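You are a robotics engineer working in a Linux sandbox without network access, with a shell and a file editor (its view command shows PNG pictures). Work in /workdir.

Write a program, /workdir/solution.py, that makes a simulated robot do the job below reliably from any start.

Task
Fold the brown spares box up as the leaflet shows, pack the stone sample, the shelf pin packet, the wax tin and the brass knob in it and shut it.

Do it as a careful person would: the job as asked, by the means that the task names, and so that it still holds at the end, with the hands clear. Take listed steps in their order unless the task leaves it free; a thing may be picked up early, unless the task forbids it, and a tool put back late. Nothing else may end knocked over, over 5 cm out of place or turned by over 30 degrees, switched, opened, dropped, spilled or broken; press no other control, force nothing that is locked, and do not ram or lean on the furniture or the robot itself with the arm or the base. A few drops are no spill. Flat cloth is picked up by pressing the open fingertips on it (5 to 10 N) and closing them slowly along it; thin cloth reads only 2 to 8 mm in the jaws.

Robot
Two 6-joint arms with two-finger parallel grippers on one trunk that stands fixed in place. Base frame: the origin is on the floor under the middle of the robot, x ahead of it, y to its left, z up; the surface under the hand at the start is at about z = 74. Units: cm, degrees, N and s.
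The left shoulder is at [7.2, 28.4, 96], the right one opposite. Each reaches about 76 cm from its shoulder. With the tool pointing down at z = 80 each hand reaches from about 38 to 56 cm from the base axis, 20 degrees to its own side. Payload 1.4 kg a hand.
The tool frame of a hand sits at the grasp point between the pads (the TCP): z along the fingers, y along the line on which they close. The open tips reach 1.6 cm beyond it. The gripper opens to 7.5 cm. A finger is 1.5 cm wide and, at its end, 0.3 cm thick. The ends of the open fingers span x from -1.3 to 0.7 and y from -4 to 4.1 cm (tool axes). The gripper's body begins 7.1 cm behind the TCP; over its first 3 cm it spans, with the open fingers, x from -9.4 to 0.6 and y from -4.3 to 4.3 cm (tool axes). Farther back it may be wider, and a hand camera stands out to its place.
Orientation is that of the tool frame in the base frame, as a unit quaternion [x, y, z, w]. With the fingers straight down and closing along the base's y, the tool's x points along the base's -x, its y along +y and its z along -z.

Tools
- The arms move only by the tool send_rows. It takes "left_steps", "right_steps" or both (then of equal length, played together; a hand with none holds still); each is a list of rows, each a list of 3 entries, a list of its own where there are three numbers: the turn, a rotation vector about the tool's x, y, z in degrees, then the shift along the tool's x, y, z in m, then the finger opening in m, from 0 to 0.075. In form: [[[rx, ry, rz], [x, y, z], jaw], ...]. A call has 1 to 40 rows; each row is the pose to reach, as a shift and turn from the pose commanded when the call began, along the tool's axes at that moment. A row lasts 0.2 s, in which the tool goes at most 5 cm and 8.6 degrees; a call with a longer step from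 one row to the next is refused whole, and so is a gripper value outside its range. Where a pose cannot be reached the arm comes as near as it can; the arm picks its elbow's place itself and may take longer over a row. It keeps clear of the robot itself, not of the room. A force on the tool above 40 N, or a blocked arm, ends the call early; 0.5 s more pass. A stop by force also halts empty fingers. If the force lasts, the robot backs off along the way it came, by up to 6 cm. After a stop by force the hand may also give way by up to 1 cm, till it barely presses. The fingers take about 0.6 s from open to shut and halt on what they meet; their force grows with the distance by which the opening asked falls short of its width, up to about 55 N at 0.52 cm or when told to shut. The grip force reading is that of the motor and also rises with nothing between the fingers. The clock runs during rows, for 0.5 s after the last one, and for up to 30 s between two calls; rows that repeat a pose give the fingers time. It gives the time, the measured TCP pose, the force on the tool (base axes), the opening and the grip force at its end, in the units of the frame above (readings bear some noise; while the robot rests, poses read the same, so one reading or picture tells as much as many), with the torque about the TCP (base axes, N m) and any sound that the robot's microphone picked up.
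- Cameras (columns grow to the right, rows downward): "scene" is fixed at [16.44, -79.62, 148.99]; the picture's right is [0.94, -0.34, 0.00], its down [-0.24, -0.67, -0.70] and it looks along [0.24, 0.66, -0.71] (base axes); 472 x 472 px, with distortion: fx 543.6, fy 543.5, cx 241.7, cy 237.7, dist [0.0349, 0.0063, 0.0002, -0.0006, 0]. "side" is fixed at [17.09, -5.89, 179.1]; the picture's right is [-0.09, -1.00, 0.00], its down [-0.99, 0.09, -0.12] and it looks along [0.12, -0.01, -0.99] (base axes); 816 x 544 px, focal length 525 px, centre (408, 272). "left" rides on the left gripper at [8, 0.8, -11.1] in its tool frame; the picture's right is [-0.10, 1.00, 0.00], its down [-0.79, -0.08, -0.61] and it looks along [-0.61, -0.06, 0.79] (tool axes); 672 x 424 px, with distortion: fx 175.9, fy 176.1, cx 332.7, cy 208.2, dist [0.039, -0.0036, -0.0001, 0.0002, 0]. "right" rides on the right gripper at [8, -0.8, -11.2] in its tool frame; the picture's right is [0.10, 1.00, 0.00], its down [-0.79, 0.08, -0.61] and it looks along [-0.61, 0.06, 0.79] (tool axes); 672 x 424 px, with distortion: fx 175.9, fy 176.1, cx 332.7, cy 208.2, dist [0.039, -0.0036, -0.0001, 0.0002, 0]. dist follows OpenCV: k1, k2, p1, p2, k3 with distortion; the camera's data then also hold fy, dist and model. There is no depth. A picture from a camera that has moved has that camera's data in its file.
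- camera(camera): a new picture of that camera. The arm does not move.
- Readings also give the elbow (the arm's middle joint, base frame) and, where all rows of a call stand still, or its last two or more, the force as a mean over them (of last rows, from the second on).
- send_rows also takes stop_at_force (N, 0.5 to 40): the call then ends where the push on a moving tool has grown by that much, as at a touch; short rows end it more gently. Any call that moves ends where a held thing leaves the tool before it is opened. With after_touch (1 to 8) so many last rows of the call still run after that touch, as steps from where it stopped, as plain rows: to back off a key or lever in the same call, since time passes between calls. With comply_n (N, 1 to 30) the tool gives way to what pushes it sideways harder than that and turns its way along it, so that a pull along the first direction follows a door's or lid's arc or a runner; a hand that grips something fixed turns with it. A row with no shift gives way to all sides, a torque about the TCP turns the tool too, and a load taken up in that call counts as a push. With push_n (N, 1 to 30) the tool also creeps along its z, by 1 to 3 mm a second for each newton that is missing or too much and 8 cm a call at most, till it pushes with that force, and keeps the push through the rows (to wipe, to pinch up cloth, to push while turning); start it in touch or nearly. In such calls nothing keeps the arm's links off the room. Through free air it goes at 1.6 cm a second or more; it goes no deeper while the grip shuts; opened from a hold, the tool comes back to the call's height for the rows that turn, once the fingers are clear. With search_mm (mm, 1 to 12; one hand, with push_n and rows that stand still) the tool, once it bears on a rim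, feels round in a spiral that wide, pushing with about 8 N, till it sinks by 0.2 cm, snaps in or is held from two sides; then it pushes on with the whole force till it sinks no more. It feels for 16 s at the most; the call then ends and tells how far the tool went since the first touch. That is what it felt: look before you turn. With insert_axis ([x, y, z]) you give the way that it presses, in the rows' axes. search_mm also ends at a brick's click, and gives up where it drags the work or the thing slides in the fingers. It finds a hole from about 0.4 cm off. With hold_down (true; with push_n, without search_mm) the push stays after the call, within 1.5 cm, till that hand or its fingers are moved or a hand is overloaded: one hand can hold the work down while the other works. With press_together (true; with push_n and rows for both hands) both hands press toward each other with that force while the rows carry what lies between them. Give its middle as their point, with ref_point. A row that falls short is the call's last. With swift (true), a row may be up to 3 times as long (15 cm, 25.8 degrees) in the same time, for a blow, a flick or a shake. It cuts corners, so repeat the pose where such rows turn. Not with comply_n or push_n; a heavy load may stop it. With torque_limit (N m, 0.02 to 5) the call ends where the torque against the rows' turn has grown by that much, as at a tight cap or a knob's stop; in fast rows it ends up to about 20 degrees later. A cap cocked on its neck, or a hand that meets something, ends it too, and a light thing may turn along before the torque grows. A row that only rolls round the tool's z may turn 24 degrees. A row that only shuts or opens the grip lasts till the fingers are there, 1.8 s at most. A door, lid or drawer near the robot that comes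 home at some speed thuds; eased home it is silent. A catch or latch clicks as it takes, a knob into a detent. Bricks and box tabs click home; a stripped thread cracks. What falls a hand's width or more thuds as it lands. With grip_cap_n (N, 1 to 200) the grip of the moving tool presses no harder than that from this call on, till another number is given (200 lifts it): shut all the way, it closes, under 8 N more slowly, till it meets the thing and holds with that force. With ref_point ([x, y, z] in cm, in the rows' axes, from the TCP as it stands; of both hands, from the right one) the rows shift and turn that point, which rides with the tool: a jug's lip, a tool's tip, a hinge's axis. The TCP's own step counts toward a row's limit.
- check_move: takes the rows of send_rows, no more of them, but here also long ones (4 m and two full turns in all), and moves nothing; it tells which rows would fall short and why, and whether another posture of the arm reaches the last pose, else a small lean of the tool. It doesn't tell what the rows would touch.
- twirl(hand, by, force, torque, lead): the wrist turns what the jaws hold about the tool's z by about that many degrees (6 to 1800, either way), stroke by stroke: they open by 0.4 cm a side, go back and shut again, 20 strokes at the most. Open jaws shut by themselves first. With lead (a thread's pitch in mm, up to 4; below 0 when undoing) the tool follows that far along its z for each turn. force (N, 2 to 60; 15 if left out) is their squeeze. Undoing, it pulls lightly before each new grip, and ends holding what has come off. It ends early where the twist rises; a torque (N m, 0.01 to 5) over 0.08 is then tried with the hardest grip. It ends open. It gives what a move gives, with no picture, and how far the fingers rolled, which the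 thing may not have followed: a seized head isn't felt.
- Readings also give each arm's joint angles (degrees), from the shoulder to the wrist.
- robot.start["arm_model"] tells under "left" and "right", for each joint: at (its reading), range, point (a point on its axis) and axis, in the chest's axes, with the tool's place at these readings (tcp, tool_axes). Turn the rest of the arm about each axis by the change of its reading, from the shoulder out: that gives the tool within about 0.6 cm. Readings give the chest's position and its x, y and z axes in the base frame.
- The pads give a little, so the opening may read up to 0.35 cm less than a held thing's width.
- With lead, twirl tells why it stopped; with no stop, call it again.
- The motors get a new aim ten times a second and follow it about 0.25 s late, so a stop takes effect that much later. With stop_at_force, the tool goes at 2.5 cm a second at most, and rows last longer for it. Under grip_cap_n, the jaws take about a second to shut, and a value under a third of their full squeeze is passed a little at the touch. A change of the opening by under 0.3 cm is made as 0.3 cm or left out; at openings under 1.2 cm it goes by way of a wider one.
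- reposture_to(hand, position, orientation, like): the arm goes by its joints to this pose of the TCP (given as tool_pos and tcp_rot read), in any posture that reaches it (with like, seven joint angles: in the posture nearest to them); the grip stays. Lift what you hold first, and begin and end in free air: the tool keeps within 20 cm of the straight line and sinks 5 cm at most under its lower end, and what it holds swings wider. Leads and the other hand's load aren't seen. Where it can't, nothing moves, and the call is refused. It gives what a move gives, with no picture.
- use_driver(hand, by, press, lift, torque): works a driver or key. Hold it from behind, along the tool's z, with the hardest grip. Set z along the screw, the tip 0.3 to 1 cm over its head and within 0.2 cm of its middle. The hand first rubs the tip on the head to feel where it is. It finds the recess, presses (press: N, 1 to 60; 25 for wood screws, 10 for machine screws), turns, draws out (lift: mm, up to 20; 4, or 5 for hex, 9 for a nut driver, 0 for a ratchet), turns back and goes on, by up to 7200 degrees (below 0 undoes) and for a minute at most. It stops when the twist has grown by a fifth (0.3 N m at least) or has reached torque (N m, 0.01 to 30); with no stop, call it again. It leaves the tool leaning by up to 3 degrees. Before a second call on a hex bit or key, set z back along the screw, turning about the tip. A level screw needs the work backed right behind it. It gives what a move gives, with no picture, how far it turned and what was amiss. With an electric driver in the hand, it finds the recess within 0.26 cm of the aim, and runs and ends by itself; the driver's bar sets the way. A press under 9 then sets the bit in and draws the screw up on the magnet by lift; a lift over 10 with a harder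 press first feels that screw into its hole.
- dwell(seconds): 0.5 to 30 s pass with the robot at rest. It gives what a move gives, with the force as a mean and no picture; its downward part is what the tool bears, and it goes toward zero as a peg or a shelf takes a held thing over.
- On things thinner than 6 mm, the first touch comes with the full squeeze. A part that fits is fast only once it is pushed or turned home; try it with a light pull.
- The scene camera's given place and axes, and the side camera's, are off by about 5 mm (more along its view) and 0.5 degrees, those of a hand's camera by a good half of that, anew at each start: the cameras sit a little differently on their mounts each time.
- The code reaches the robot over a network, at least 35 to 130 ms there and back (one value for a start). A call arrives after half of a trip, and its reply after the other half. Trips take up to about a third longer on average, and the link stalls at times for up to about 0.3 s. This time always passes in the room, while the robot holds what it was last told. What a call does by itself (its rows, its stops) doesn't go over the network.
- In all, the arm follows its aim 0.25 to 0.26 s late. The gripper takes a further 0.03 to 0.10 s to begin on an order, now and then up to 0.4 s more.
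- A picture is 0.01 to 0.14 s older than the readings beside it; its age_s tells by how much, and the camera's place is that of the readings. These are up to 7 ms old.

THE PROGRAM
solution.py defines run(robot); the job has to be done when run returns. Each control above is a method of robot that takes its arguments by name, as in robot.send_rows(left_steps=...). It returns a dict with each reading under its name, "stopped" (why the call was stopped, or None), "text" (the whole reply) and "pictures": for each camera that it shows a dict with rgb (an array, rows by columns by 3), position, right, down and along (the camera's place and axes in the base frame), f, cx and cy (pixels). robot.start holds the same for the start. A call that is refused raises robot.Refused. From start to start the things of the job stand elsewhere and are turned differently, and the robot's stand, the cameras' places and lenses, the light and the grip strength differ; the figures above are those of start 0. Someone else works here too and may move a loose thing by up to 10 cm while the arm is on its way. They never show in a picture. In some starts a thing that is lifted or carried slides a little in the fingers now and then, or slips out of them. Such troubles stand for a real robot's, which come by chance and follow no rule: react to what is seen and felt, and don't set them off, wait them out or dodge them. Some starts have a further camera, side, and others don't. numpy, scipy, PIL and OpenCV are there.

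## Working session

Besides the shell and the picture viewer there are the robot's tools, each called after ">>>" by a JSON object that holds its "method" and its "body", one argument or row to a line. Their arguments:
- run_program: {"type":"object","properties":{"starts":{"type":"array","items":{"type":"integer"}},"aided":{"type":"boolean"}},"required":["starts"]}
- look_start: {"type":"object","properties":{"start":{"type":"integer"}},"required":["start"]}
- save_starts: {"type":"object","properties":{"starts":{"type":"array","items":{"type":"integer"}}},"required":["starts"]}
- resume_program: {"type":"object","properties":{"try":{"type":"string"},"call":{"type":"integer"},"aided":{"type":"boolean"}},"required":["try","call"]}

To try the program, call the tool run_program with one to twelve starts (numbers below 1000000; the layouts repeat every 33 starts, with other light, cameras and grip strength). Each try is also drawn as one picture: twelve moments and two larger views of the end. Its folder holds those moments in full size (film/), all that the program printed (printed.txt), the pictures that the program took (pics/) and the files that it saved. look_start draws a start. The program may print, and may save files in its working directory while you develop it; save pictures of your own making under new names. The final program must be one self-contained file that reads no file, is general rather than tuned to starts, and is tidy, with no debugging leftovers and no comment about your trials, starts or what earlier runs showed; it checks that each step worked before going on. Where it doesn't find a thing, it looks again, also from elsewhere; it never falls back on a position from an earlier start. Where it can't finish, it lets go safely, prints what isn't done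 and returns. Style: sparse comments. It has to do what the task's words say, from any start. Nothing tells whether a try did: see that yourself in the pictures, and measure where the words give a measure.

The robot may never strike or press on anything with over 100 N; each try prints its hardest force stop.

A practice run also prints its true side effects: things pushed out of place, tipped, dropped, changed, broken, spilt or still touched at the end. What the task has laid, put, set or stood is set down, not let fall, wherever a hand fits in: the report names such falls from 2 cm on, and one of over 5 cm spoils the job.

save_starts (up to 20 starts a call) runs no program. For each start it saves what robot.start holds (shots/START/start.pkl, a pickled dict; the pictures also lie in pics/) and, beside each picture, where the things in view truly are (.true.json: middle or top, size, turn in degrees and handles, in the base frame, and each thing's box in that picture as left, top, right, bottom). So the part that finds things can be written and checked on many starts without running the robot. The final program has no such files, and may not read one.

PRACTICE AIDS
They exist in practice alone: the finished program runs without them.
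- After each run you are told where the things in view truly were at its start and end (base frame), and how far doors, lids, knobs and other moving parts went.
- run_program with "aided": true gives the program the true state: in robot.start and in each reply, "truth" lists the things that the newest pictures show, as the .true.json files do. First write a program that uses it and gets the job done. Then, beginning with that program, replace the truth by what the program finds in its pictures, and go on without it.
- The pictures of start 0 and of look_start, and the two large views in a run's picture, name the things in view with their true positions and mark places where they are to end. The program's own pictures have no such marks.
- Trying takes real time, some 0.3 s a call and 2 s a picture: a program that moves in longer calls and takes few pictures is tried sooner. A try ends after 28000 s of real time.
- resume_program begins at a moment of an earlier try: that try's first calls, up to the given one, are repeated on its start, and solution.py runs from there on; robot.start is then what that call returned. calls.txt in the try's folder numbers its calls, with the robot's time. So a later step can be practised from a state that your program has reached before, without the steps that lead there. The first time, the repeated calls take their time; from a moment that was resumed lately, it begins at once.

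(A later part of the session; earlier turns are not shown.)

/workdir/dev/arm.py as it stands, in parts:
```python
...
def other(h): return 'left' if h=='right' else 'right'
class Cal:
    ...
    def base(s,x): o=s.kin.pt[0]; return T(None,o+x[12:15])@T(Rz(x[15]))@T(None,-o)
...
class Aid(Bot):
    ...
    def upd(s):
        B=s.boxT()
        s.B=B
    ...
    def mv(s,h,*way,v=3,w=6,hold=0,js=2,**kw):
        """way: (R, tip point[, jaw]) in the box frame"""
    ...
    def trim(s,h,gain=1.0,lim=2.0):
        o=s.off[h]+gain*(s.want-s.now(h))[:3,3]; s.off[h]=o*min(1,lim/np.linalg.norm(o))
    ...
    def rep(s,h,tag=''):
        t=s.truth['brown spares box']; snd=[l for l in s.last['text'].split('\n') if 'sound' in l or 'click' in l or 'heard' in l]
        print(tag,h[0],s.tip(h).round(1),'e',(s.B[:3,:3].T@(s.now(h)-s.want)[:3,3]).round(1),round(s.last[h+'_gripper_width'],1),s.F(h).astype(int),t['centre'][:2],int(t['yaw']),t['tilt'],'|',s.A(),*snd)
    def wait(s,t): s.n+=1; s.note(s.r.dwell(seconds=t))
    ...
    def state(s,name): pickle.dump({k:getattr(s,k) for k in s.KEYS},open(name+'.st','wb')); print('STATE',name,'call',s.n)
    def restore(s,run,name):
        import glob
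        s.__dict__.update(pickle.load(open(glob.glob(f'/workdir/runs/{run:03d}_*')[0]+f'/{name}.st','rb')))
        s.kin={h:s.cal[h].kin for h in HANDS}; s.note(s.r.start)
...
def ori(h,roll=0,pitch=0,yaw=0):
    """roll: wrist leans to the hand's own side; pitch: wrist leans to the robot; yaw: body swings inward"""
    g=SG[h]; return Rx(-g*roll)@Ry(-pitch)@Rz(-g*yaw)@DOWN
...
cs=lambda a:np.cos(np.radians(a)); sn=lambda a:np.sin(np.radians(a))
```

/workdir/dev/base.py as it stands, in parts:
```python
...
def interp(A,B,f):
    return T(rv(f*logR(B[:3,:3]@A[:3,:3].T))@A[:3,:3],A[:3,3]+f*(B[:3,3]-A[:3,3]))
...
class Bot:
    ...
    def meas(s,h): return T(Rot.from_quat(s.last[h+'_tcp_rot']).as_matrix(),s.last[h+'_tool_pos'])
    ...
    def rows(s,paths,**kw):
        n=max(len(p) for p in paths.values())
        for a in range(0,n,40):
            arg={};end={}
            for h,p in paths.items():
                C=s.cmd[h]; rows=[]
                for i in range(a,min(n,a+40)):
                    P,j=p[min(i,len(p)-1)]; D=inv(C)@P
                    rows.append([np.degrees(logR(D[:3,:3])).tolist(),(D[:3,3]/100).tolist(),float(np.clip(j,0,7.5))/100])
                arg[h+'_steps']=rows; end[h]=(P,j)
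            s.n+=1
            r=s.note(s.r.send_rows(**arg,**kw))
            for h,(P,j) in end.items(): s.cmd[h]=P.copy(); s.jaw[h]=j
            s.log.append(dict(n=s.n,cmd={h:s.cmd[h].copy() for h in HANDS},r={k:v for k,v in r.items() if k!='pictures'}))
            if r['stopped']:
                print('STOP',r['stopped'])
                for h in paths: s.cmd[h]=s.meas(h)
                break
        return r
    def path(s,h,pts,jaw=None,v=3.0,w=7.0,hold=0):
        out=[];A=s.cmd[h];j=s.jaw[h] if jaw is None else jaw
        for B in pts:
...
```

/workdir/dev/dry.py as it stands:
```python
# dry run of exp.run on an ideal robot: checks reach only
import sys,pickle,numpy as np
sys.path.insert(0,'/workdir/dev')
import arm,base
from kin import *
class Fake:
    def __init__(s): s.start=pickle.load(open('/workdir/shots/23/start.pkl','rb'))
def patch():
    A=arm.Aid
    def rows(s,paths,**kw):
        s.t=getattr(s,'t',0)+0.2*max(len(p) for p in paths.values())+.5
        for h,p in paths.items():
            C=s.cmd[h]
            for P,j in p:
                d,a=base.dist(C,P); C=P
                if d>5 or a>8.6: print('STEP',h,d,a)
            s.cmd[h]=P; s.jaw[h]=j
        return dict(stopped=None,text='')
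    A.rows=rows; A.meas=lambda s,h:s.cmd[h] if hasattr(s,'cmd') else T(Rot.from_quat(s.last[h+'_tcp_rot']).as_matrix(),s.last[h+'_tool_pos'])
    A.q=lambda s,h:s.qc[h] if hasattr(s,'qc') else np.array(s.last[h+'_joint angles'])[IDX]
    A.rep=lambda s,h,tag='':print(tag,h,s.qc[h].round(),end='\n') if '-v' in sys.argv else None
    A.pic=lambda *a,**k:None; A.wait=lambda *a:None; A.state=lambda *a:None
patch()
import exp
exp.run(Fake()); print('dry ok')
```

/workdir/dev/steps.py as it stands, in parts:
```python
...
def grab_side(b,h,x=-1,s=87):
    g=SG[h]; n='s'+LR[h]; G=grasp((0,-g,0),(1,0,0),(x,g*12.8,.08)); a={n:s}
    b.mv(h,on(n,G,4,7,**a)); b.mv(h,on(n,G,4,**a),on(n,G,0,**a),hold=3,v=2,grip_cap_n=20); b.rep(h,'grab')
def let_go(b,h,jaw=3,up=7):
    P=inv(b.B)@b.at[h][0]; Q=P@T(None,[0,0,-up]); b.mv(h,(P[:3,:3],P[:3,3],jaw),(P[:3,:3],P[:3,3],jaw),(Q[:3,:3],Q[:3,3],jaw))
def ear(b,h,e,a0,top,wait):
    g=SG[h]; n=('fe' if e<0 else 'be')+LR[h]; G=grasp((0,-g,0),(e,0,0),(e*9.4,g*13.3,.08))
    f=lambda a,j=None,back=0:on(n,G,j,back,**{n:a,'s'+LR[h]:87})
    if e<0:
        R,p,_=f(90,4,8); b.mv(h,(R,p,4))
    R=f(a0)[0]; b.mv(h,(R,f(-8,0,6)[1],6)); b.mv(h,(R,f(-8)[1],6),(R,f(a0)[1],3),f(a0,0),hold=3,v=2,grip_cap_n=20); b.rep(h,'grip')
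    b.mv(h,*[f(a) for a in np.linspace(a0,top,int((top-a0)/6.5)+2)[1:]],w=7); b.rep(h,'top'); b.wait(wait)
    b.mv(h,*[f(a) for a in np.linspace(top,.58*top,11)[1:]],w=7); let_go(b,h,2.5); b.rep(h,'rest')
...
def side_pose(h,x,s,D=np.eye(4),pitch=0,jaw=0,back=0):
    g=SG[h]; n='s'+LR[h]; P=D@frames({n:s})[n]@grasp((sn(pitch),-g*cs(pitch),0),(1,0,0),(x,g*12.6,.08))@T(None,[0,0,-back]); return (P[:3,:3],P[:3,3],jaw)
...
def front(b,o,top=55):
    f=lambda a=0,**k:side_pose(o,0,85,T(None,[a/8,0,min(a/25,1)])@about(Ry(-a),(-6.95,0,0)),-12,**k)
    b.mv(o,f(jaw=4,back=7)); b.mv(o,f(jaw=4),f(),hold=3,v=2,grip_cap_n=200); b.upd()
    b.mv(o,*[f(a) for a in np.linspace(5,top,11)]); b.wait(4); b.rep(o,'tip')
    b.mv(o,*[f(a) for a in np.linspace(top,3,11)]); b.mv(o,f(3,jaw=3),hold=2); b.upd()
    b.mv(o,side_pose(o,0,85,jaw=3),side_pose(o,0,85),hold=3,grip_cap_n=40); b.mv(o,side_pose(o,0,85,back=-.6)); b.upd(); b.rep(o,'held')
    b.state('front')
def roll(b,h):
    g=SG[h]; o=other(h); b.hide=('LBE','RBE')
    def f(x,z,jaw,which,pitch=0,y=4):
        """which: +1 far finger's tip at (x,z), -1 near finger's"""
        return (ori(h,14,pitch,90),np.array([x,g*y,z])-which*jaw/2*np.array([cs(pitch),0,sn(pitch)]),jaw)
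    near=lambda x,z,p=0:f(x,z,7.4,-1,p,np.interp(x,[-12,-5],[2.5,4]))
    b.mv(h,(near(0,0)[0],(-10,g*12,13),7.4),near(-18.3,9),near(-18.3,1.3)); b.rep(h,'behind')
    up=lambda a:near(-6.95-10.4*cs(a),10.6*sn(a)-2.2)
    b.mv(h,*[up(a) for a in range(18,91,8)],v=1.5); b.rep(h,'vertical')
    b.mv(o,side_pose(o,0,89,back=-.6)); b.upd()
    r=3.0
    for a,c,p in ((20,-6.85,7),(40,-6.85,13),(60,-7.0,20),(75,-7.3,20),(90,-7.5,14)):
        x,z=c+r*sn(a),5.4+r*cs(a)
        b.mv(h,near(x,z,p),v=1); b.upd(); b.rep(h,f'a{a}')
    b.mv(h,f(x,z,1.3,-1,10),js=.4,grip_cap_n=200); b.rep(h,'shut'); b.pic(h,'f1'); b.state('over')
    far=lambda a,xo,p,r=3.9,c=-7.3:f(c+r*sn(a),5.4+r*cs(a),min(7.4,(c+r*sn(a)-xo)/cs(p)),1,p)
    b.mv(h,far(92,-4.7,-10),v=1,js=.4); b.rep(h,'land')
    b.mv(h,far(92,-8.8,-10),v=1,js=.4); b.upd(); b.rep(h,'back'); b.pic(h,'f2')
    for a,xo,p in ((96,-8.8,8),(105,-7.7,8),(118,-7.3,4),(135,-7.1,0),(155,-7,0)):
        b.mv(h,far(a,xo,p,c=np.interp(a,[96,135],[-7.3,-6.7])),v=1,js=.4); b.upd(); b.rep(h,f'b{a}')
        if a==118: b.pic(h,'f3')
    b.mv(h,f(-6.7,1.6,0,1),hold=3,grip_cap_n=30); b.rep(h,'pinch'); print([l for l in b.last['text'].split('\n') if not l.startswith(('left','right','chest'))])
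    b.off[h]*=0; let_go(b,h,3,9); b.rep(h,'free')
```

>>> {"method": "resume_program", "body": {
  "try": "011_start23",
  "call": 28,
  "aided": true
}}

```text
start 23: the program ran to its end; ended at 262 s after 81 calls; force stops 0; side effects: spares right side is still touched; spares left front ear is still touched; spares inner is still touched; picture: runs/023_start23/film.png
truly, at the start (base frame, cm): brown spares box middle [39.1, 3.3, 74.1], turned -87.0 degrees; stone sample middle [30.2, 27.3, 74.9], turned 141.0 degrees; brown spares box inside top [39.2, 3.3, 74.2], turned -87.0 degrees; shelf pin packet middle [42.7, 30.9, 74.9], turned -20.0 degrees; wax tin middle [51.6, -18.9, 74.9], turned -76.0 degrees; brass knob middle [42.5, -22.5, 75.0], turned 91.0 degrees; brown spares box left side middle [38.5, 16.0, 74.1], turned to 0.0 degrees (shut 90.0, open 0.0); brown spares box left front ear middle [28.9, 15.5, 74.1], turned to -0.0 degrees (shut 90.0, open 0.0); brown spares box left back ear middle [48.0, 16.4, 74.1], turned to 0.0 degrees (shut 90.0, open 0.0); brown spares box front wall middle [29.5, 2.9, 74.1], turned to -0.0 degrees (shut 90.0, open 0.0); brown spares box wall top middle [26.7, 2.7, 74.1], turned to -0.0 degrees (shut 90.0, open 0.0); brown spares box back wall middle [48.7, 3.7, 74.1], turned to -0.0 degrees (shut 90.0, open 0.0); brown spares box inner wall middle [23.9, 2.6, 74.1], turned to -0.0 degrees (shut 90.0, open 0.0); brown spares box left lid wing middle [57.7, 15.9, 74.1], turned to 0.0 degrees (shut 90.0, open 0.0); brown spares box lid middle [57.9, 4.1, 74.1], turned to 0.0 degrees (shut 90.0, open 0.0); brown spares box right side middle [39.7, -9.4, 74.1], turned to 0.0 degrees (shut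 90.0, open 0.0)
truly, at the end (base frame, cm): brown spares box middle [40.3, 2.7, 74.1], turned -94.0 degrees; stone sample middle [30.2, 27.3, 74.9], turned 141.0 degrees; brown spares box inside top [40.4, 2.7, 74.2], turned -94.0 degrees; shelf pin packet middle [42.7, 30.9, 74.9], turned -20.0 degrees; wax tin middle [51.6, -18.9, 74.9], turned -76.0 degrees; brass knob middle [42.5, -22.5, 75.0], turned 91.0 degrees; brown spares box right side middle [39.7, -7.4, 76.7], turned to 88.9 degrees (shut 90.0, open 0.0); brown spares box left front ear middle [33.8, 11.2, 77.4], turned to 84.3 degrees (shut 90.0, open 0.0); brown spares box wall top middle [31.9, 3.2, 79.3], turned to 9.2 degrees (shut 90.0, open 0.0); brown spares box front wall middle [32.6, 3.2, 76.6], turned to 73.5 degrees (shut 90.0, open 0.0); brown spares box inner wall middle [31.7, 3.3, 82.1], turned to 4.2 degrees (shut 90.0, open 0.0); brown spares box right front ear middle [33.1, -4.1, 76.7], turned to 88.6 degrees (shut 90.0, open 0.0); brown spares box right back ear middle [47.0, -5.1, 76.7], turned to 82.1 degrees (shut 90.0, open 0.0); brown spares box left side middle [41.0, 13.5, 76.6], turned to 73.8 degrees (shut 90.0, open 0.0); brown spares box back wall middle [49.9, 2.1, 74.1], turned to 0.0 degrees (shut 90.0, open 0.0); brown spares box left back ear middle [47.9, 10.4, 77.3], turned to 82.1 degrees (shut 90.0, open 0.0)
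truly, parts that move: brown spares box left side turns from 90 (shut) to 0 (open) degrees: 0 at the start, 0 to 148.7 on the way, 73.8 at the end; brown spares box left front ear turns from 90 (shut) to 0 (open) degrees: -0 at the start, -26.8 to 138.2 on the way, 84.3 at the end; brown spares box left back ear turns from 90 (shut) to 0 (open) degrees: 0 at the start, -26.8 to 143.3 on the way, 82.1 at the end; brown spares box front wall turns from 90 (shut) to 0 (open) degrees: -0 at the start, -0 to 90.6 on the way, 73.5 at the end; brown spares box wall top turns from 90 (shut) to 0 (open) degrees: -0 at the start, -0 to 17.8 on the way, 9.2 at the end; brown spares box back wall turns from 90 (shut) to 0 (open) degrees: -0 at the start, -2.1 to 0.5 on the way, 0 at the end; brown spares box inner wall turns from 90 (shut) to 0 (open) degrees: -0 at the start, -0 to 9.1 on the way, 4.2 at the end; brown spares box left lid wing turns from 90 (shut) to 0 (open) degrees: 0 at the start, 0 to 0 on the way, 0 at the end

vertical l [-3.6  3.4  8.4] e [-0.4 -0.2  0. ] 7.4 [-3  1  0] [39.2, 2.6] -90 0 | LS:80 LFE:88 FW:82 WT:6 IW:5 RS:85 RFE:89
a20 l [-2.8  3.8  8.6] e [-0.7  0.1 -0.1] 7.4 [ 2 -2  1] [39.4, 2.8] -91 0 | LS:80 LFE:89 FW:89 WT:5 IW:4 RS:88 RFE:90
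a40 l [-2.5  4.2  8.3] e [-1.2  0.2 -0.3] 7.4 [ 1 -2  1] [39.4, 2.8] -91 0 | LS:80 LFE:91 FW:90 WT:8 IW:6 RS:88 RFE:90
a60 l [-2.9  4.4  7.6] e [-1.7  0.3 -0.6] 7.4 [-1 -2  3] [39.6, 2.7] -92 0 | LS:80 LFE:91 FW:91 WT:8 IW:6 RS:88 RFE:90
a75 l [-3.1  4.4  6.8] e [-1.8  0.4 -0.6] 7.4 [-5  1  4] [39.9, 2.7] -93 0 | LS:80 LFE:91 FW:91 WT:5 RS:89 RFE:91
a90 l [-3.   4.3  5.9] e [-1.7  0.2 -0.4] 7.4 [-6  1  3] [40.2, 2.6] -94 0 | LS:80 LFE:91 FW:91 RS:89 RFE:91
shut l [-5.4  4.4  5.1] e [-1.5  0.4 -0.4] 1.3 [ 1 -2 -1] [40.8, 2.7] -96 0 | LS:80 LFE:90 FW:90 RS:89 RFE:90
STATE over call 97
land l [-5.4  4.2  5.5] e [-1.4  0.2  0.1] 1.3 [-7  2  0] [40.8, 2.7] -96 2 | LS:80 LFE:91 FW:90 WT:7 IW:4 RS:91 RFE:90
NEAR left [-4.24  4.    5.41] 2.3
NEAR left [-4.42  4.    5.44] 2.3
NEAR left [-4.61  4.    5.48] 2.3
NEAR left [-4.8   4.    5.51] 2.3
NEAR left [-4.98  4.    5.54] 2.3
NEAR left [-5.17  4.    5.58] 2.4
NEAR left [-5.36  4.    5.61] 2.4
NEAR left [-5.54  4.    5.64] 2.4
NEAR left [-5.73  4.    5.67] 2.4
NEAR left [-5.91  4.    5.71] 2.4
NEAR left [-6.1   4.    5.74] 2.4
back l [-6.3  3.6  5.7] e [-0.  -0.3 -0.1] 5.5 [ 3 -1 -1] [40.4, 2.7] -94 0 | LS:80 LFE:87 FW:80 WT:4 IW:3 RS:89 RFE:89
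b96 l [-6.5  4.1  4.5] e [-0.5  0.1 -0.2] 5.5 [ 3 -1 -2] [40.3, 2.7] -94 0 | LS:80 LFE:85 FW:70 WT:3 RS:89 RFE:88
b105 l [-5.7  4.2  4.1] e [-0.1  0.2  0. ] 4.4 [-3  1  1] [40.3, 2.7] -94 0 | LS:80 LFE:87 FW:78 RS:89 RFE:89
b118 l [-5.6  4.   3.5] e [-0.2 -0.   0. ] 3.8 [-3  2  1] [40.3, 2.7] -94 0 | LS:80 LFE:88 FW:81 RS:89 RFE:89
b135 l [-6.   4.1  3.1] e [-0.5  0.1  0.5] 3.2 [-3 -1 13] [40.3, 2.7] -94 0 | LS:80 LFE:88 FW:83 RS:89 RFE:89
b155 l [-8.2  4.1  2.6] e [-2.2  0.1  0.7] 2.2 [-6 -1 26] [40.3, 2.7] -94 0 | LS:79 LFE:83 FW:65 WT:18 IW:9 RS:89 RFE:88
pinch l [-8.2  4.1  2.6] e [-1.5  0.1  1. ] 2.0 [-5  1 30] [40.3, 2.7] -94 0 | LS:78 LFE:83 FW:65 WT:18 IW:7 RS:89 RFE:88
['t: 259.8']
BIGERR left [-1.12 -1.97 -7.41] ["left hand out of reach, approached as far as the arm can: row 1 (row 1: the arm can't take that pose from this posture; short by 0.0 cm and 3.0 degrees)"]
ABORT ["left hand out of reach, approached as far as the arm can: row 1 (row 1: the arm can't take that pose from this posture; short by 0.0 cm and 3.0 degrees)"]
```

```bash
cd /workdir && head -32 runs/023_start23/printed.txt | cut -c1-170
```

```text
TABLE left [ 0.   3.  -0.8] 73.12235428646925
edge r [ -0.1 -13.7   1.6] e [-0.1 -0.6  0.2] 4.0 [  2 -16  10] [39.1, 3.3] -87 0 | 
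lift r [ -0.  -12.3   4.8] e [-0.  -1.5 -0.9] 4.0 [  3 -17   9] [39.1, 3.3] -87 0 | RS:38
over r [-0.1 -5.6  3.6] e [-0.1 -0.2  0.1] 4.0 [-2 -7  5] [39.1, 3.3] -87 0 | RS:148 RFE:-25 RBE:-25
rest r [  0.3 -14.9  10.5] e [ 0.3 -0.1 -0.1] 4.0 [ 0  0 -2] [39.1, 3.3] -87 0 | RS:87 RFE:-10 RBE:-10
NEAR right [ 0. -3.  9.] 2.1
TABLE right [ 0.  -3.  -0.8] 73.12235428646925
edge l [-0.1 13.8  1.6] e [-0.1  0.7  0.2] 4.0 [ 2 17  9] [39.1, 3.3] -87 0 | RS:87 RFE:-10 RBE:-10
lift l [-0.1 12.1  5.1] e [-0.1  1.2 -0.6] 4.0 [ 1 16 10] [39.1, 3.2] -87 0 | LS:43 RS:87 RFE:-10 RBE:-10
over l [-0.2  5.6  3.6] e [-0.2  0.2  0.1] 4.0 [0 6 5] [39.1, 3.2] -87 0 | LS:149 LFE:-27 LBE:-27 RS:87 RFE:-10 RBE:-10
rest l [ 0.3 14.9 10.6] e [ 0.3  0.  -0.1] 4.0 [ 1  0 -3] [39.1, 3.2] -87 0 | LS:87 LFE:-11 LBE:-11 RS:87 RFE:-10 RBE:-10
STATE sides call 46
grab r [ -0.9 -10.3   2.6] e [ 0.1 -0.  -0.2] 0.1 [-2 -2  0] [39.2, 3.0] -88 0 | LS:87 LFE:-11 LBE:-11 RS:87 RFE:-10 RBE:-10
grip l [ 9.6 10.6  3. ] e [ 0.2  0.  -0.3] 0.1 [-4  2  0] [39.2, 3.0] -88 0 | LS:87 LFE:-11 LBE:-7 RS:87 RFE:-10 RBE:-10
top l [4.4 8.7 3.2] e [-0.2  0.  -0.1] 0.1 [ 2 -3 -1] [39.1, 3.1] -88 0 | LS:87 LFE:-11 LBE:143 RS:87 RFE:-10 RBE:-10
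rest l [ 7.2  8.  10.4] e [ 0.2  0.  -0. ] 2.5 [ 0 -1 -2] [39.2, 3.1] -88 0 | LS:86 LFE:-11 LBE:82 RS:87 RFE:-10 RBE:-10
grip l [-8.9  8.9  3.5] e [ 0.1 -0.   0.1] 0.1 [ 2 -2  5] [39.2, 3.1] -88 0 | LS:87 LFE:30 LBE:82 RS:87 RFE:-10 RBE:-10
top l [-4.9  8.6  3.5] e [-0.1  0.1  0.1] 0.1 [-2  2  2] [39.2, 3.2] -88 0 | LS:86 LFE:137 LBE:82 RS:87 RFE:-10 RBE:-10
rest l [-6.9  7.9 10.4] e [ 0.3 -0.1 -0. ] 2.5 [ 0 -1 -1] [39.1, 3.2] -88 0 | LS:87 LFE:80 LBE:82 RS:87 RFE:-10 RBE:-10
grab l [-1.  10.   2.6] e [ 0.  -0.2 -0.1] 0.1 [4 0 2] [39.0, 3.1] -88 0 | LS:86 LFE:80 LBE:82 RS:86 RFE:-10 RBE:-10
grip r [  9.5 -10.5   2.9] e [ 0.1  0.1 -0.3] 0.1 [1 0 1] [39.0, 3.0] -88 0 | LS:87 LFE:80 LBE:82 RS:87 RFE:-10 RBE:-9
top r [ 4.5 -8.9  3.2] e [-0.1 -0.2 -0.2] 0.1 [ 2  3 -2] [38.8, 2.8] -88 0 | LS:86 LFE:80 LBE:82 RS:88 RFE:-10 RBE:142
rest r [ 7.3 -7.9 10.3] e [ 0.3  0.1 -0.1] 2.5 [ 0  0 -1] [39.0, 2.9] -88 0 | LS:86 LFE:80 LBE:82 RS:86 RFE:-10 RBE:82
grip r [-9.  -9.   3.4] e [ 0. -0.  0.] 0.1 [-2 -1  1] [39.1, 2.8] -88 0 | LS:86 LFE:79 LBE:82 RS:87 RFE:31 RBE:82
top r [-4.8 -8.5  3.4] e [-0.  0.  0.] 0.1 [-3 -3  1] [38.9, 2.8] -88 0 | LS:86 LFE:79 LBE:82 RS:86 RFE:138 RBE:82
rest r [-7.  -7.9 10.2] e [ 0.2  0.1 -0.2] 2.5 [ 0  0 -2] [38.9, 2.8] -88 0 | LS:86 LFE:79 LBE:82 RS:86 RFE:80 RBE:82
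STATE ears call 78
tip r [  1.4 -10.5   7.9] e [-0.4 -0.2 -0.2] 0.1 [ 1  1 -1] [41.8, 2.6] -88 54 | LS:83 LFE:79 LBE:82 FW:48 WT:3 RS:85 RFE:84 RBE:82
held r [  0.  -10.2   2.2] e [-0.  -0.1  0.3] 0.1 [ 1  0 10] [39.2, 2.6] -90 0 | LS:83 LFE:78 LBE:82 FW:23 RS:85 RFE:79 RBE:82
STATE front call 87
behind l [-15.1   3.    1.2] e [-0.5  0.5 -0.1] 7.4 [0 0 1] [39.2, 2.6] -90 0 | LS:83 LFE:78 FW:11 RS:85 RFE:79
vertical l [-3.6  3.4  8.4] e [-0.4 -0.2  0. ] 7.4 [-3  1  0] [39.2, 2.6] -90 0 | LS:80 LFE:88 FW:82 WT:6 IW:5 RS:85 RFE:89
```

```bash
cd /workdir
python3 - <<'E'
s=open('/workdir/dev/steps.py').read()
a=s.index("def roll(b,h)")
s=s[:a]+'''def xz(h,x,z,jaw,which,pitch=0,y=3,roll=18):
    """which: +1 far finger's tip at (x,z), -1 near finger's"""
    return (ori(h,roll,pitch,90),np.array([x,SG[h]*y,z])-which*jaw/2*np.array([cs(pitch),0,sn(pitch)]),jaw)
def precrease(b,h):
    g=SG[h]; b.hide=('LBE','RBE')
    near=lambda x,z:xz(h,x,z,7.4,-1)
    b.mv(h,(near(0,0)[0],(-10,g*12,13),7.4),near(-18.3,9),near(-18.3,2.3)); b.rep(h,'behind')
    up=lambda a:near(-6.95-10.6*cs(a),10.7*sn(a)-np.interp(a,[20,62],[1.4,3.2]))
    b.mv(h,*[up(a) for a in range(22,63,8)],v=1.5); b.rep(h,'up')
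    f=lambda fw,lean,j=0,r=1.8:xz(h,-6.95-5.25*cs(fw)+r*sn(lean),.1+5.25*sn(fw)+r*cs(lean),j,0,-lean)
    b.mv(h,f(55,0),js=1.2,hold=2,grip_cap_n=200); b.rep(h,'pinch')
    b.mv(h,*[f(fw,np.interp(fw,[12,55],[30,0])) for fw in (44,33,22,12)],v=1); b.wait(3); b.rep(h,'fold'); b.pic(h,'p1')
    b.mv(h,f(20,10),f(28,0),f(28,0,3),hold=1); b.mv(h,f(28,0,3,7.5)); b.upd(); b.rep(h,'free'); b.pic(h,'p2')
def roll(b,h):
    g=SG[h]; o=other(h); b.hide=('LBE','RBE')
    far=lambda x,z,xo,p=0:xz(h,x,z,float(np.clip((x-xo)/cs(p),0,7.4)),1,p)
    b.mv(h,far(-13.8,10,0),hold=2); b.mv(h,far(-13.8,6.3,0)); b.rep(h,'behind')
    b.mv(h,*[far(-6.95-8*cs(a),8*sn(a),-9) for a in range(52,114,10)],v=1,js=.8); b.upd(); b.rep(h,'raised')
    b.mv(o,side_pose(o,0,89,back=-.6)); b.upd()
    for a,xo,c in ((65,-9,-7.2),(80,-9,-7.3),(95,-8.8,-7.3),(110,-7.8,-7.1),(125,-7.3,-6.9),(140,-7.1,-6.7),(160,-7,-6.6)):
        b.trim(h,.5,1.2); b.mv(h,far(c+4*sn(a),5.4+4*cs(a),xo),v=1,js=.5); b.upd(); b.rep(h,f'b{a}')
        if a in (95,125): b.pic(h,f'f{a}')
    b.mv(h,xz(h,-6.7,1.6,0,1),hold=3,grip_cap_n=30); b.rep(h,'pinch'); print([l for l in b.last['text'].split('\\n') if not l.startswith(('left','right','chest'))])
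    b.off[h]*=0; let_go(b,h,3,9); b.rep(h,'free')
'''
open('/workdir/dev/steps.py','w').write(s)
E
cat > dev/exp.py <<'E'
from steps import *
def run(robot):
    b=Aid(robot); b.restore(23,'sides'); b.upd()
    for h in HANDS:
        o=other(h); b.upd(); grab_side(b,o); b.upd()
        ear(b,h,1,-8,146,4); b.upd(); ear(b,h,-1,30,150,4); let_go(b,o,3)
    b.state('ears'); b.upd()
    b.mv('left',(ori('left'),(-5,22,14),0))
    front(b,'right'); precrease(b,'left'); b.state('pre'); roll(b,'left'); let_go(b,'right',4); b.rep('right','end'); b.state('rolled')
E
python3 dev/dry.py -v | tail -42
```

```text
grab right [33. 43. 91. 41. 89. 30.]
grip left [17. 61. 56. 65. 88. 26.]
top left [  30.   39.   97.   46.   88. -115.]
rest left [ 28.  49.  62.  71.  88. -55.]
grip left [  43.   20.  129.   32.   89. -106.]
top left [ 30.  36. 102.  44.  88.   1.]
rest left [ 40.  23. 105.  54.  89. -52.]
grab left [23. 41. 96. 45. 88. 24.]
grip right [26. 64. 49. 61. 88. 31.]
top right [  39.   42.   91.   42.   89. -109.]
rest right [ 37.  54.  52.  69.  89. -50.]
grip right [ 53.  23. 122.  28.  89. -99.]
top right [40. 39. 96. 39. 89.  7.]
rest right [ 49.  26.  98.  49.  89. -46.]
tip right [ 41.  16. 130.  -9. 112.  28.]
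held right [31. 44. 90. 39. 87. 29.]
behind left [ 50.  21. 130.  18.  80. -38.]
up left [ 42.  23. 115.  33.  78. -46.]
pinch left [ 44.  21. 119.  31.  78. -44.]
fold left [ 36.  46.  92.  61.  60. -62.]
free left [ 46.  14. 118.  38.  79. -42.]
behind left [ 49.  16. 126.  28.  80. -39.]
raised left [ 40.  24. 110.  37.  78. -48.]
b65 left [ 40.  27. 108.  36.  78. -47.]
b80 left [ 40.  27. 110.  34.  78. -48.]
b95 left [ 39.  28. 112.  32.  78. -48.]
NEAR left [-5.73  3.02  4.35] 2.4
NEAR left [-5.58  3.06  4.06] 2.3
b110 left [ 39.  29. 111.  31.  77. -49.]
NEAR left [-5.57  3.12  3.61] 2.4
b125 left [ 39.  30. 112.  29.  77. -49.]
b140 left [ 39.  31. 113.  27.  77. -49.]
b160 left [ 39.  32. 114.  26.  77. -48.]
pinch left [ 40.  31. 115.  25.  78. -48.]
['t: 0.0']
free left [ 36.  17. 113.  42.  77. -51.]
end right [33. 40. 81. 55. 90. 30.]
dry ok
```

>>> {"method": "resume_program", "body": {
  "try": "023_start23",
  "call": 46,
  "aided": true
}}

```text
start 23: the program ran to its end; ended at 271 s after 66 calls; force stops 0; side effects: none; picture: runs/024_start23/film.png
truly, at the start (base frame, cm): brown spares box middle [39.1, 3.3, 74.1], turned -87.0 degrees; stone sample middle [30.2, 27.3, 74.9], turned 141.0 degrees; brown spares box inside top [39.2, 3.3, 74.2], turned -87.0 degrees; shelf pin packet middle [42.7, 30.9, 74.9], turned -20.0 degrees; wax tin middle [51.6, -18.9, 74.9], turned -76.0 degrees; brass knob middle [42.5, -22.5, 75.0], turned 91.0 degrees; brown spares box left side middle [38.5, 16.0, 74.1], turned to 0.0 degrees (shut 90.0, open 0.0); brown spares box left front ear middle [28.9, 15.5, 74.1], turned to -0.0 degrees (shut 90.0, open 0.0); brown spares box left back ear middle [48.0, 16.4, 74.1],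 turned to 0.0 degrees (shut 90.0, open 0.0); brown spares box front wall middle [29.5, 2.9, 74.1], turned to -0.0 degrees (shut 90.0, open 0.0); brown spares box wall top middle [26.7, 2.7, 74.1], turned to -0.0 degrees (shut 90.0, open 0.0); brown spares box back wall middle [48.7, 3.7, 74.1], turned to -0.0 degrees (shut 90.0, open 0.0); brown spares box inner wall middle [23.9, 2.6, 74.1], turned to -0.0 degrees (shut 90.0, open 0.0); brown spares box left lid wing middle [57.7, 15.9, 74.1], turned to 0.0 degrees (shut 90.0, open 0.0); brown spares box lid middle [57.9, 4.1, 74.1], turned to 0.0 degrees (shut 90.0, open 0.0); brown spares box right side middle [39.7, -9.4, 74.1], turned to 0.0 degrees (shut 90.0, open 0.0)
truly, at the end (base frame, cm): brown spares box middle [40.3, 2.7, 74.1], turned -94.0 degrees; stone sample middle [30.2, 27.3, 74.9], turned 141.0 degrees; brown spares box inside top [40.4, 2.7, 74.2], turned -94.0 degrees; shelf pin packet middle [42.7, 30.9, 74.9], turned -20.0 degrees; wax tin middle [51.6, -18.9, 74.9], turned -76.0 degrees; brass knob middle [42.5, -22.5, 75.0], turned 91.0 degrees; brown spares box right side middle [39.5, -7.5, 76.7], turned to 87.6 degrees (shut 90.0, open 0.0); brown spares box left front ear middle [34.0, 10.6, 76.9], turned to 86.0 degrees (shut 90.0, open 0.0); brown spares box inner wall middle [29.1, 3.5, 79.3], turned to 67.7 degrees (shut 90.0, open 0.0); brown spares box right back ear middle [46.7, -5.3, 76.8], turned to 83.9 degrees (shut 90.0, open 0.0); brown spares box right front ear middle [32.9, -4.1, 76.8], turned to 86.7 degrees (shut 90.0, open 0.0); brown spares box left side middle [41.1, 12.9, 76.7], turned to 85.7 degrees (shut 90.0, open 0.0); brown spares box wall top middle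 [28.6, 3.6, 76.7], turned to 8.9 degrees (shut 90.0, open 0.0); brown spares box front wall middle [31.1, 3.4, 75.3], turned to 28.5 degrees (shut 90.0, open 0.0); brown spares box left back ear middle [47.9, 9.6, 76.9], turned to 84.4 degrees (shut 90.0, open 0.0); brown spares box back wall middle [49.8, 1.9, 74.1], turned to 0.0 degrees (shut 90.0, open 0.0)
truly, parts that move: brown spares box left side turns from 90 (shut) to 0 (open) degrees: 0 at the start, 0 to 148.7 on the way, 85.7 at the end; brown spares box left front ear turns from 90 (shut) to 0 (open) degrees: -0 at the start, -26.8 to 149.1 on the way, 86 at the end; brown spares box left back ear turns from 90 (shut) to 0 (open) degrees: 0 at the start, -26.8 to 146.7 on the way, 84.4 at the end; brown spares box front wall turns from 90 (shut) to 0 (open) degrees: -0 at the start, -0 to 69.6 on the way, 28.5 at the end; brown spares box wall top turns from 90 (shut) to 0 (open) degrees: -0 at the start, -0 to 23.7 on the way, 8.9 at the end; brown spares box back wall turns from 90 (shut) to 0 (open) degrees: -0 at the start, -2.1 to 0.5 on the way, 0 at the end; brown spares box inner wall turns from 90 (shut) to 0 (open) degrees: -0 at the start, -0 to 134 on the way, 67.7 at the end; brown spares box left lid wing turns from 90 (shut) to 0 (open) degrees: 0 at the start, 0 to 0 on the way, -0 at the end
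r [  0.  -10.2   2.2] e [-0.  -0.1  0.2] 0.1 [-3 -2  9] [39.4, 2.8] -90 0 | LS:86 LFE:85 LBE:84 FW:24 RS:85 RFE:85 RBE:84
STATE front call 87
behind l [-14.7   3.3   2.3] e [-0.1  0.3 -0. ] 7.4 [-2  2  0] [39.4, 2.8] -90 0 | LS:86 LFE:85 FW:24 RS:85 RFE:85
up l [-8.8  3.   6.3] e [-0.5 -0.   0. ] 7.4 [-4  2  0] [39.5, 2.8] -90 0 | LS:86 LFE:85 FW:51 WT:7 IW:7 RS:85 RFE:85
pinch l [-9.6  2.9  6.2] e [ 0.4 -0.1 -0. ] 0.1 [ 3 -2  0] [39.5, 2.8] -90 1 | LS:85 LFE:86 FW:59 WT:14 IW:15 RS:86 RFE:86
fold l [-11.4   3.4   3.1] e [-0.2  0.4  0.3] 0.1 [0 4 2] [40.0, 2.8] -93 2 | LS:85 LFE:86 FW:15 WT:22 IW:82 RS:88 RFE:86
free l [-11.7   2.3  10.2] e [ 0.4 -0.3  0.1] 3.0 [ 0  0 -2] [39.8, 2.8] -92 0 | LS:85 LFE:86 FW:27 WT:10 IW:45 RS:86 RFE:86
STATE pre call 96
behind l [-14.    3.2   6.3] e [-0.2  0.2 -0. ] 0.0 [0 0 2] [39.8, 2.8] -92 0 | LS:85 LFE:86 FW:27 WT:10 IW:45 RS:86 RFE:86
raised l [-7.1  3.1  7.4] e [-0.7  0.1  0. ] 5.0 [-4  1  0] [39.8, 2.8] -92 0 | LS:85 LFE:87 FW:69 WT:18 IW:72 RS:86 RFE:87
b65 l [-6.2  2.2  6.7] e [ 0.1 -0.9 -0.4] 5.3 [-4  3  2] [39.8, 2.7] -92 0 | LS:85 LFE:86 FW:50 WT:15 IW:64 RS:89 RFE:87
b80 l [-6.1  2.3  5.9] e [ 0.1 -0.7 -0.2] 5.6 [-1  0  2] [39.8, 2.7] -92 0 | LS:85 LFE:86 FW:43 WT:18 IW:76 RS:89 RFE:87
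NEAR left [-5.63  2.66  5.41] 2.4
NEAR left [-5.58  2.84  4.93] 2.3
b95 l [-6.3  2.4  5. ] e [-0.2 -0.5 -0.1] 5.6 [-2 -1  3] [39.9, 2.8] -92 0 | LS:85 LFE:86 FW:36 WT:20 IW:91 RS:89 RFE:87
NEAR left [-5.46  2.86  4.6 ] 2.3
NEAR left [-5.24  2.98  4.28] 2.2
NEAR left [-5.02  3.1   3.95] 2.2
b110 l [-6.7  2.4  4.3] e [-1.  -0.6  0.3] 4.5 [-7 -1  9] [40.0, 2.7] -93 0 | LS:89 LFE:86 FW:33 WT:22 IW:101 RS:89 RFE:85
NEAR left [-4.79  3.25  3.42] 2.3
NEAR left [-4.41  3.39  2.89] 2.5
b125 l [-5.8  2.9  3. ] e [ 0.1 -0.  -0.1] 3.7 [-5  1  3] [40.3, 2.6] -95 0 | LS:88 LFE:95 FW:29 WT:22 IW:131 RS:90 RFE:96
b140 l [-4.6  3.   2.3] e [ 1.  0. -0.] 3.0 [-3  1  2] [40.3, 2.6] -95 0 | LS:88 LFE:95 FW:29 WT:17 IW:134 RS:90 RFE:94
b160 l [-5.7  3.4  1.4] e [ 0.4  0.3 -0.3] 1.8 [ 4  0 -2] [40.3, 2.6] -94 0 | LS:87 LFE:92 FW:29 WT:9 IW:69 RS:89 RFE:87
pinch l [-6.3  3.6  1.3] e [ 0.4  0.6 -0.3] 0.1 [-3  0  0] [40.3, 2.7] -95 0 | LS:88 LFE:92 FW:29 WT:9 IW:69 RS:90 RFE:87
['t: 266.4']
free l [-5.8  6.  10. ] e [ 0.3 -0.2  0. ] 3.0 [-1  0 -1] [40.3, 2.7] -94 0 | LS:86 LFE:86 FW:28 WT:9 IW:68 RS:89 RFE:87
end r [  0.1 -10.    8.8] e [ 0.3  0.1 -0.2] 4.0 [ 1  0 -2] [40.3, 2.7] -94 0 | LS:86 LFE:86 FW:28 WT:9 IW:68 RS:88 RFE:87
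STATE rolled call 112
```

```bash
cd /workdir
cat >> dev/steps.py <<'E'
def hold_side(b,o,s=88):
    b.mv(o,side_pose(o,0,s,jaw=4,back=7)); b.mv(o,side_pose(o,0,s,jaw=4),side_pose(o,0,s),hold=3,v=2,grip_cap_n=40); b.mv(o,side_pose(o,0,s,back=-.6)); b.upd(); b.rep(o,'held')
def say(b): print([l for l in b.last['text'].split('\n') if not l.startswith(('left','right','chest','t:'))])
def roll2(b,h):
    g=SG[h]; b.hide=('LBE','RBE')
    near=lambda x,z,j=7.4,p=0:xz(h,x,z,j,-1,p)
    b.mv(h,near(-13.6,10.5),hold=2); b.mv(h,near(-13.6,1.3)); b.rep(h,'behind')
    b.mv(h,*[near(-7.05-5.3*cs(a),max(1.3,5.3*sn(a)-1.2)) for a in range(30,88,8)],v=1); b.upd(); b.rep(h,'raised')
    for x,z,j,p in ((-7.4,4.2,7.4,35),(-7.4,4.2,4.6,35),(-7.3,4,4.4,18),(-7.2,3.6,4.2,4),(-7.1,2.8,3.5,0),(-7.05,2.2,2.7,0),(-7.05,1.8,1.6,0),(-7.05,1.6,.8,0)):
        b.trim(h,.6,1.2); b.mv(h,near(x,z,j,p),v=1,js=.5,grip_cap_n=30); b.upd(); b.rep(h,f'j{j} p{p}'); say(b)
        if j in (4.6,3.5): b.pic(h,f'f{int(j)}')
    b.mv(h,xz(h,-6.7,1.6,0,1),hold=3); b.rep(h,'pinch'); say(b); b.state('pinched')
    b.off[h]*=0; P=xz(h,-6.7,1.6,3,0); b.mv(h,P,hold=2); b.rep(h,'open'); b.mv(h,xz(h,-6.7,9,3,0)); b.rep(h,'free'); b.pic(h,'f5')
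E
cat > dev/exp.py <<'E'
from steps import *
def run(robot):
    b=Aid(robot); b.restore(24,'rolled'); b.upd()
    b.mv('left',(ori('left',18,0,90),(-9,6,11),7.4))
    hold_side(b,'right'); roll2(b,'left'); let_go(b,'right',4); b.rep('right','end'); b.state('rolled')
E
python3 dev/dry.py -v | grep -v '^\['
```

```text
held right [31. 44. 90. 40. 90. 36.]
behind left [ 41.  30. 119.  24.  76. -54.]
NEAR left [-6.47  3.    3.09] 2.3
NEAR left [-5.84  3.    3.48] 2.4
NEAR left [-5.16  3.    3.78] 2.3
NEAR left [-4.45  3.    3.98] 2.3
NEAR left [-3.72  3.    4.09] 2.4
raised left [ 36.  35. 102.  37.  75. -59.]
j7.4 p35 left [ 48.  19. 135.  -7. 103. -47.]
j4.6 p35 left [ 49.  19. 137. -10. 104. -46.]
j4.4 p18 left [ 42.  23. 124.  11.  88. -50.]
j4.2 p4 left [ 38.  31. 110.  29.  78. -56.]
NEAR left [-5.1   2.99  3.34] 2.5
j3.5 p0 left [ 37.  34. 106.  33.  76. -58.]
j2.7 p0 left [ 37.  34. 107.  32.  76. -58.]
j1.6 p0 left [ 37.  34. 109.  30.  76. -58.]
j0.8 p0 left [ 38.  34. 111.  29.  76. -57.]
pinch left [ 38.  33. 111.  29.  76. -57.]
open left [ 38.  34. 111.  29.  76. -57.]
free left [ 38.  25. 105.  44.  76. -57.]
end right [31. 37. 85. 53. 90. 36.]
dry ok
```

>>> {"method": "resume_program", "body": {
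  "try": "024_start23",
  "call": 112,
  "aided": true
}}

```text
start 23: the program ran to its end; ended at 289 s after 13 calls; force stops 0; side effects: spares front is still touched; spares inner is still touched; spares right side is still touched; picture: runs/025_start23/film.png
truly, at the start (base frame, cm): brown spares box middle [39.1, 3.3, 74.1], turned -87.0 degrees; stone sample middle [30.2, 27.3, 74.9], turned 141.0 degrees; brown spares box inside top [39.2, 3.3, 74.2], turned -87.0 degrees; shelf pin packet middle [42.7, 30.9, 74.9], turned -20.0 degrees; wax tin middle [51.6, -18.9, 74.9], turned -76.0 degrees; brass knob middle [42.5, -22.5, 75.0], turned 91.0 degrees; brown spares box left side middle [38.5, 16.0, 74.1], turned to 0.0 degrees (shut 90.0, open 0.0); brown spares box left front ear middle [28.9, 15.5, 74.1], turned to -0.0 degrees (shut 90.0, open 0.0); brown spares box left back ear middle [48.0, 16.4, 74.1], turned to 0.0 degrees (shut 90.0, open 0.0); brown spares box front wall middle [29.5, 2.9, 74.1], turned to -0.0 degrees (shut 90.0, open 0.0); brown spares box wall top middle [26.7, 2.7, 74.1], turned to -0.0 degrees (shut 90.0, open 0.0); brown spares box back wall middle [48.7, 3.7, 74.1], turned to -0.0 degrees (shut 90.0, open 0.0); brown spares box inner wall middle [23.9, 2.6, 74.1], turned to -0.0 degrees (shut 90.0, open 0.0); brown spares box left lid wing middle [57.7, 15.9, 74.1], turned to 0.0 degrees (shut 90.0, open 0.0); brown spares box lid middle [57.9, 4.1, 74.1], turned to 0.0 degrees (shut 90.0, open 0.0); brown spares box right side middle [39.7, -9.4, 74.1], turned to 0.0 degrees (shut 90.0, open 0.0)
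truly, at the end (base frame, cm): brown spares box middle [40.8, 2.8, 74.2], turned -97.0 degrees; stone sample middle [30.2, 27.3, 74.9], turned 141.0 degrees; brown spares box inside top [40.9, 2.8, 74.3], turned -97.0 degrees; shelf pin packet middle [42.7, 30.9, 74.9], turned -20.0 degrees; wax tin middle [51.6, -18.9, 74.9], turned -76.0 degrees; brass knob middle [42.5, -22.5, 75.0], turned 91.0 degrees; brown spares box right side middle [39.7, -7.3, 76.7], turned to 87.9 degrees (shut 90.0, open 0.0); brown spares box inner wall middle [36.2, 3.3, 78.8], turned to 103.1 degrees (shut 90.0, open 0.0); brown spares box wall top middle [33.8, 3.6, 79.6], turned to 11.2 degrees (shut 90.0, open 0.0); brown spares box front wall middle [33.9, 3.6, 76.8], turned to 88.7 degrees (shut 90.0, open 0.0); brown spares box left front ear middle [35.0, 10.8, 76.9], turned to 89.5 degrees (shut 90.0, open 0.0); brown spares box right back ear middle [46.9, -5.4, 76.8], turned to 83.9 degrees (shut 90.0, open 0.0); brown spares box right front ear middle [33.3, -3.6, 76.8], turned to 89.5 degrees (shut 90.0, open 0.0); brown spares box left side middle [42.0, 13.0, 76.9], turned to 87.5 degrees (shut 90.0, open 0.0); brown spares box left back ear middle [48.6, 9.4, 76.9], turned to 84.3 degrees (shut 90.0, open 0.0); brown spares box back wall middle [50.3, 1.7, 74.2], turned to 0.0 degrees (shut 90.0, open 0.0)
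truly, parts that move: brown spares box left side turns from 90 (shut) to 0 (open) degrees: 0 at the start, 0 to 89 on the way, 87.5 at the end; brown spares box left front ear turns from 90 (shut) to 0 (open) degrees: -0 at the start, -10.9 to 149.1 on the way, 89.5 at the end; brown spares box left back ear turns from 90 (shut) to 0 (open) degrees: 0 at the start, -10.9 to 146.7 on the way, 84.3 at the end; brown spares box front wall turns from 90 (shut) to 0 (open) degrees: -0 at the start, -0 to 88.8 on the way, 88.7 at the end; brown spares box wall top turns from 90 (shut) to 0 (open) degrees: -0 at the start, -1.6 to 23.7 on the way, 11.2 at the end; brown spares box back wall turns from 90 (shut) to 0 (open) degrees: -0 at the start, -2.1 to 0.6 on the way, 0 at the end; brown spares box inner wall turns from 90 (shut) to 0 (open) degrees: -0 at the start, -0 to 134 on the way, 103.1 at the end; brown spares box left lid wing turns from 90 (shut) to 0 (open) degrees: 0 at the start, 0 to 0 on the way, -0 at the end
held r [  0.1 -10.    2.2] e [-0.   0.1  0.3] 0.1 [-1 -3  8] [40.4, 2.7] -95 0 | LS:86 LFE:86 LBE:84 FW:28 WT:9 IW:68 RS:88 RFE:87 RBE:84
behind l [-10.3   3.3   1.3] e [-0.4  0.3 -0. ] 7.4 [0 0 1] [40.5, 2.8] -95 0 | LS:88 LFE:86 FW:28 WT:9 IW:68 RS:88 RFE:87
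NEAR left [-6.47  3.    3.09] 2.4
NEAR left [-5.84  3.    3.48] 2.4
NEAR left [-5.16  3.    3.78] 2.3
NEAR left [-4.45  3.    3.98] 2.4
NEAR left [-3.72  3.    4.09] 2.3
raised l [-4.6  2.9  4.1] e [-0.8 -0.   0. ] 7.4 [-5  1  1] [40.5, 2.8] -95 0 | LS:86 LFE:88 FW:74 WT:9 IW:68 RS:88 RFE:88
j7.4 p35 l [-5.2  3.3  5.5] e [-0.7  0.4 -0.8] 7.4 [ 0 -1 -2] [40.5, 2.8] -96 0 | LS:86 LFE:87 FW:68 WT:9 IW:68 RS:88 RFE:88
[]
j4.6 p35 l [-6.2  3.1  5.1] e [-0.4  0.2 -0.4] 5.5 [-1 -2 -1] [40.8, 2.8] -97 1 | LS:86 LFE:86 FW:62 IW:101 RS:89 RFE:88
[]
j4.4 p18 l [-5.2  2.8  4.9] e [-0.  -0.2  0.2] 5.2 [-3  0  0] [40.8, 2.8] -97 3 | LS:86 LFE:88 FW:76 IW:108 RS:90 RFE:89
[]
STOP stopped in row 3 (left hand): the held thing left the tool; the commanded pose is now the measured one
ABORT []
```

```bash
cd /workdir && python3 - <<'E'
s=open('/workdir/dev/base.py').read()
s=s.replace("""                for h in paths: s.cmd[h]=s.meas(h)
""","""                for h in paths: s.cmd[h]=s.meas(h)
                if 'left the tool' in r['stopped']:
                    k=a+int(r['stopped'].split('row ')[1].split()[0])-1
                    return s.rows({h:p[min(k,len(p)-1):] for h,p in paths.items()},**kw)
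""")
open('/workdir/dev/base.py','w').write(s)
E
```

```text
(no output)
```

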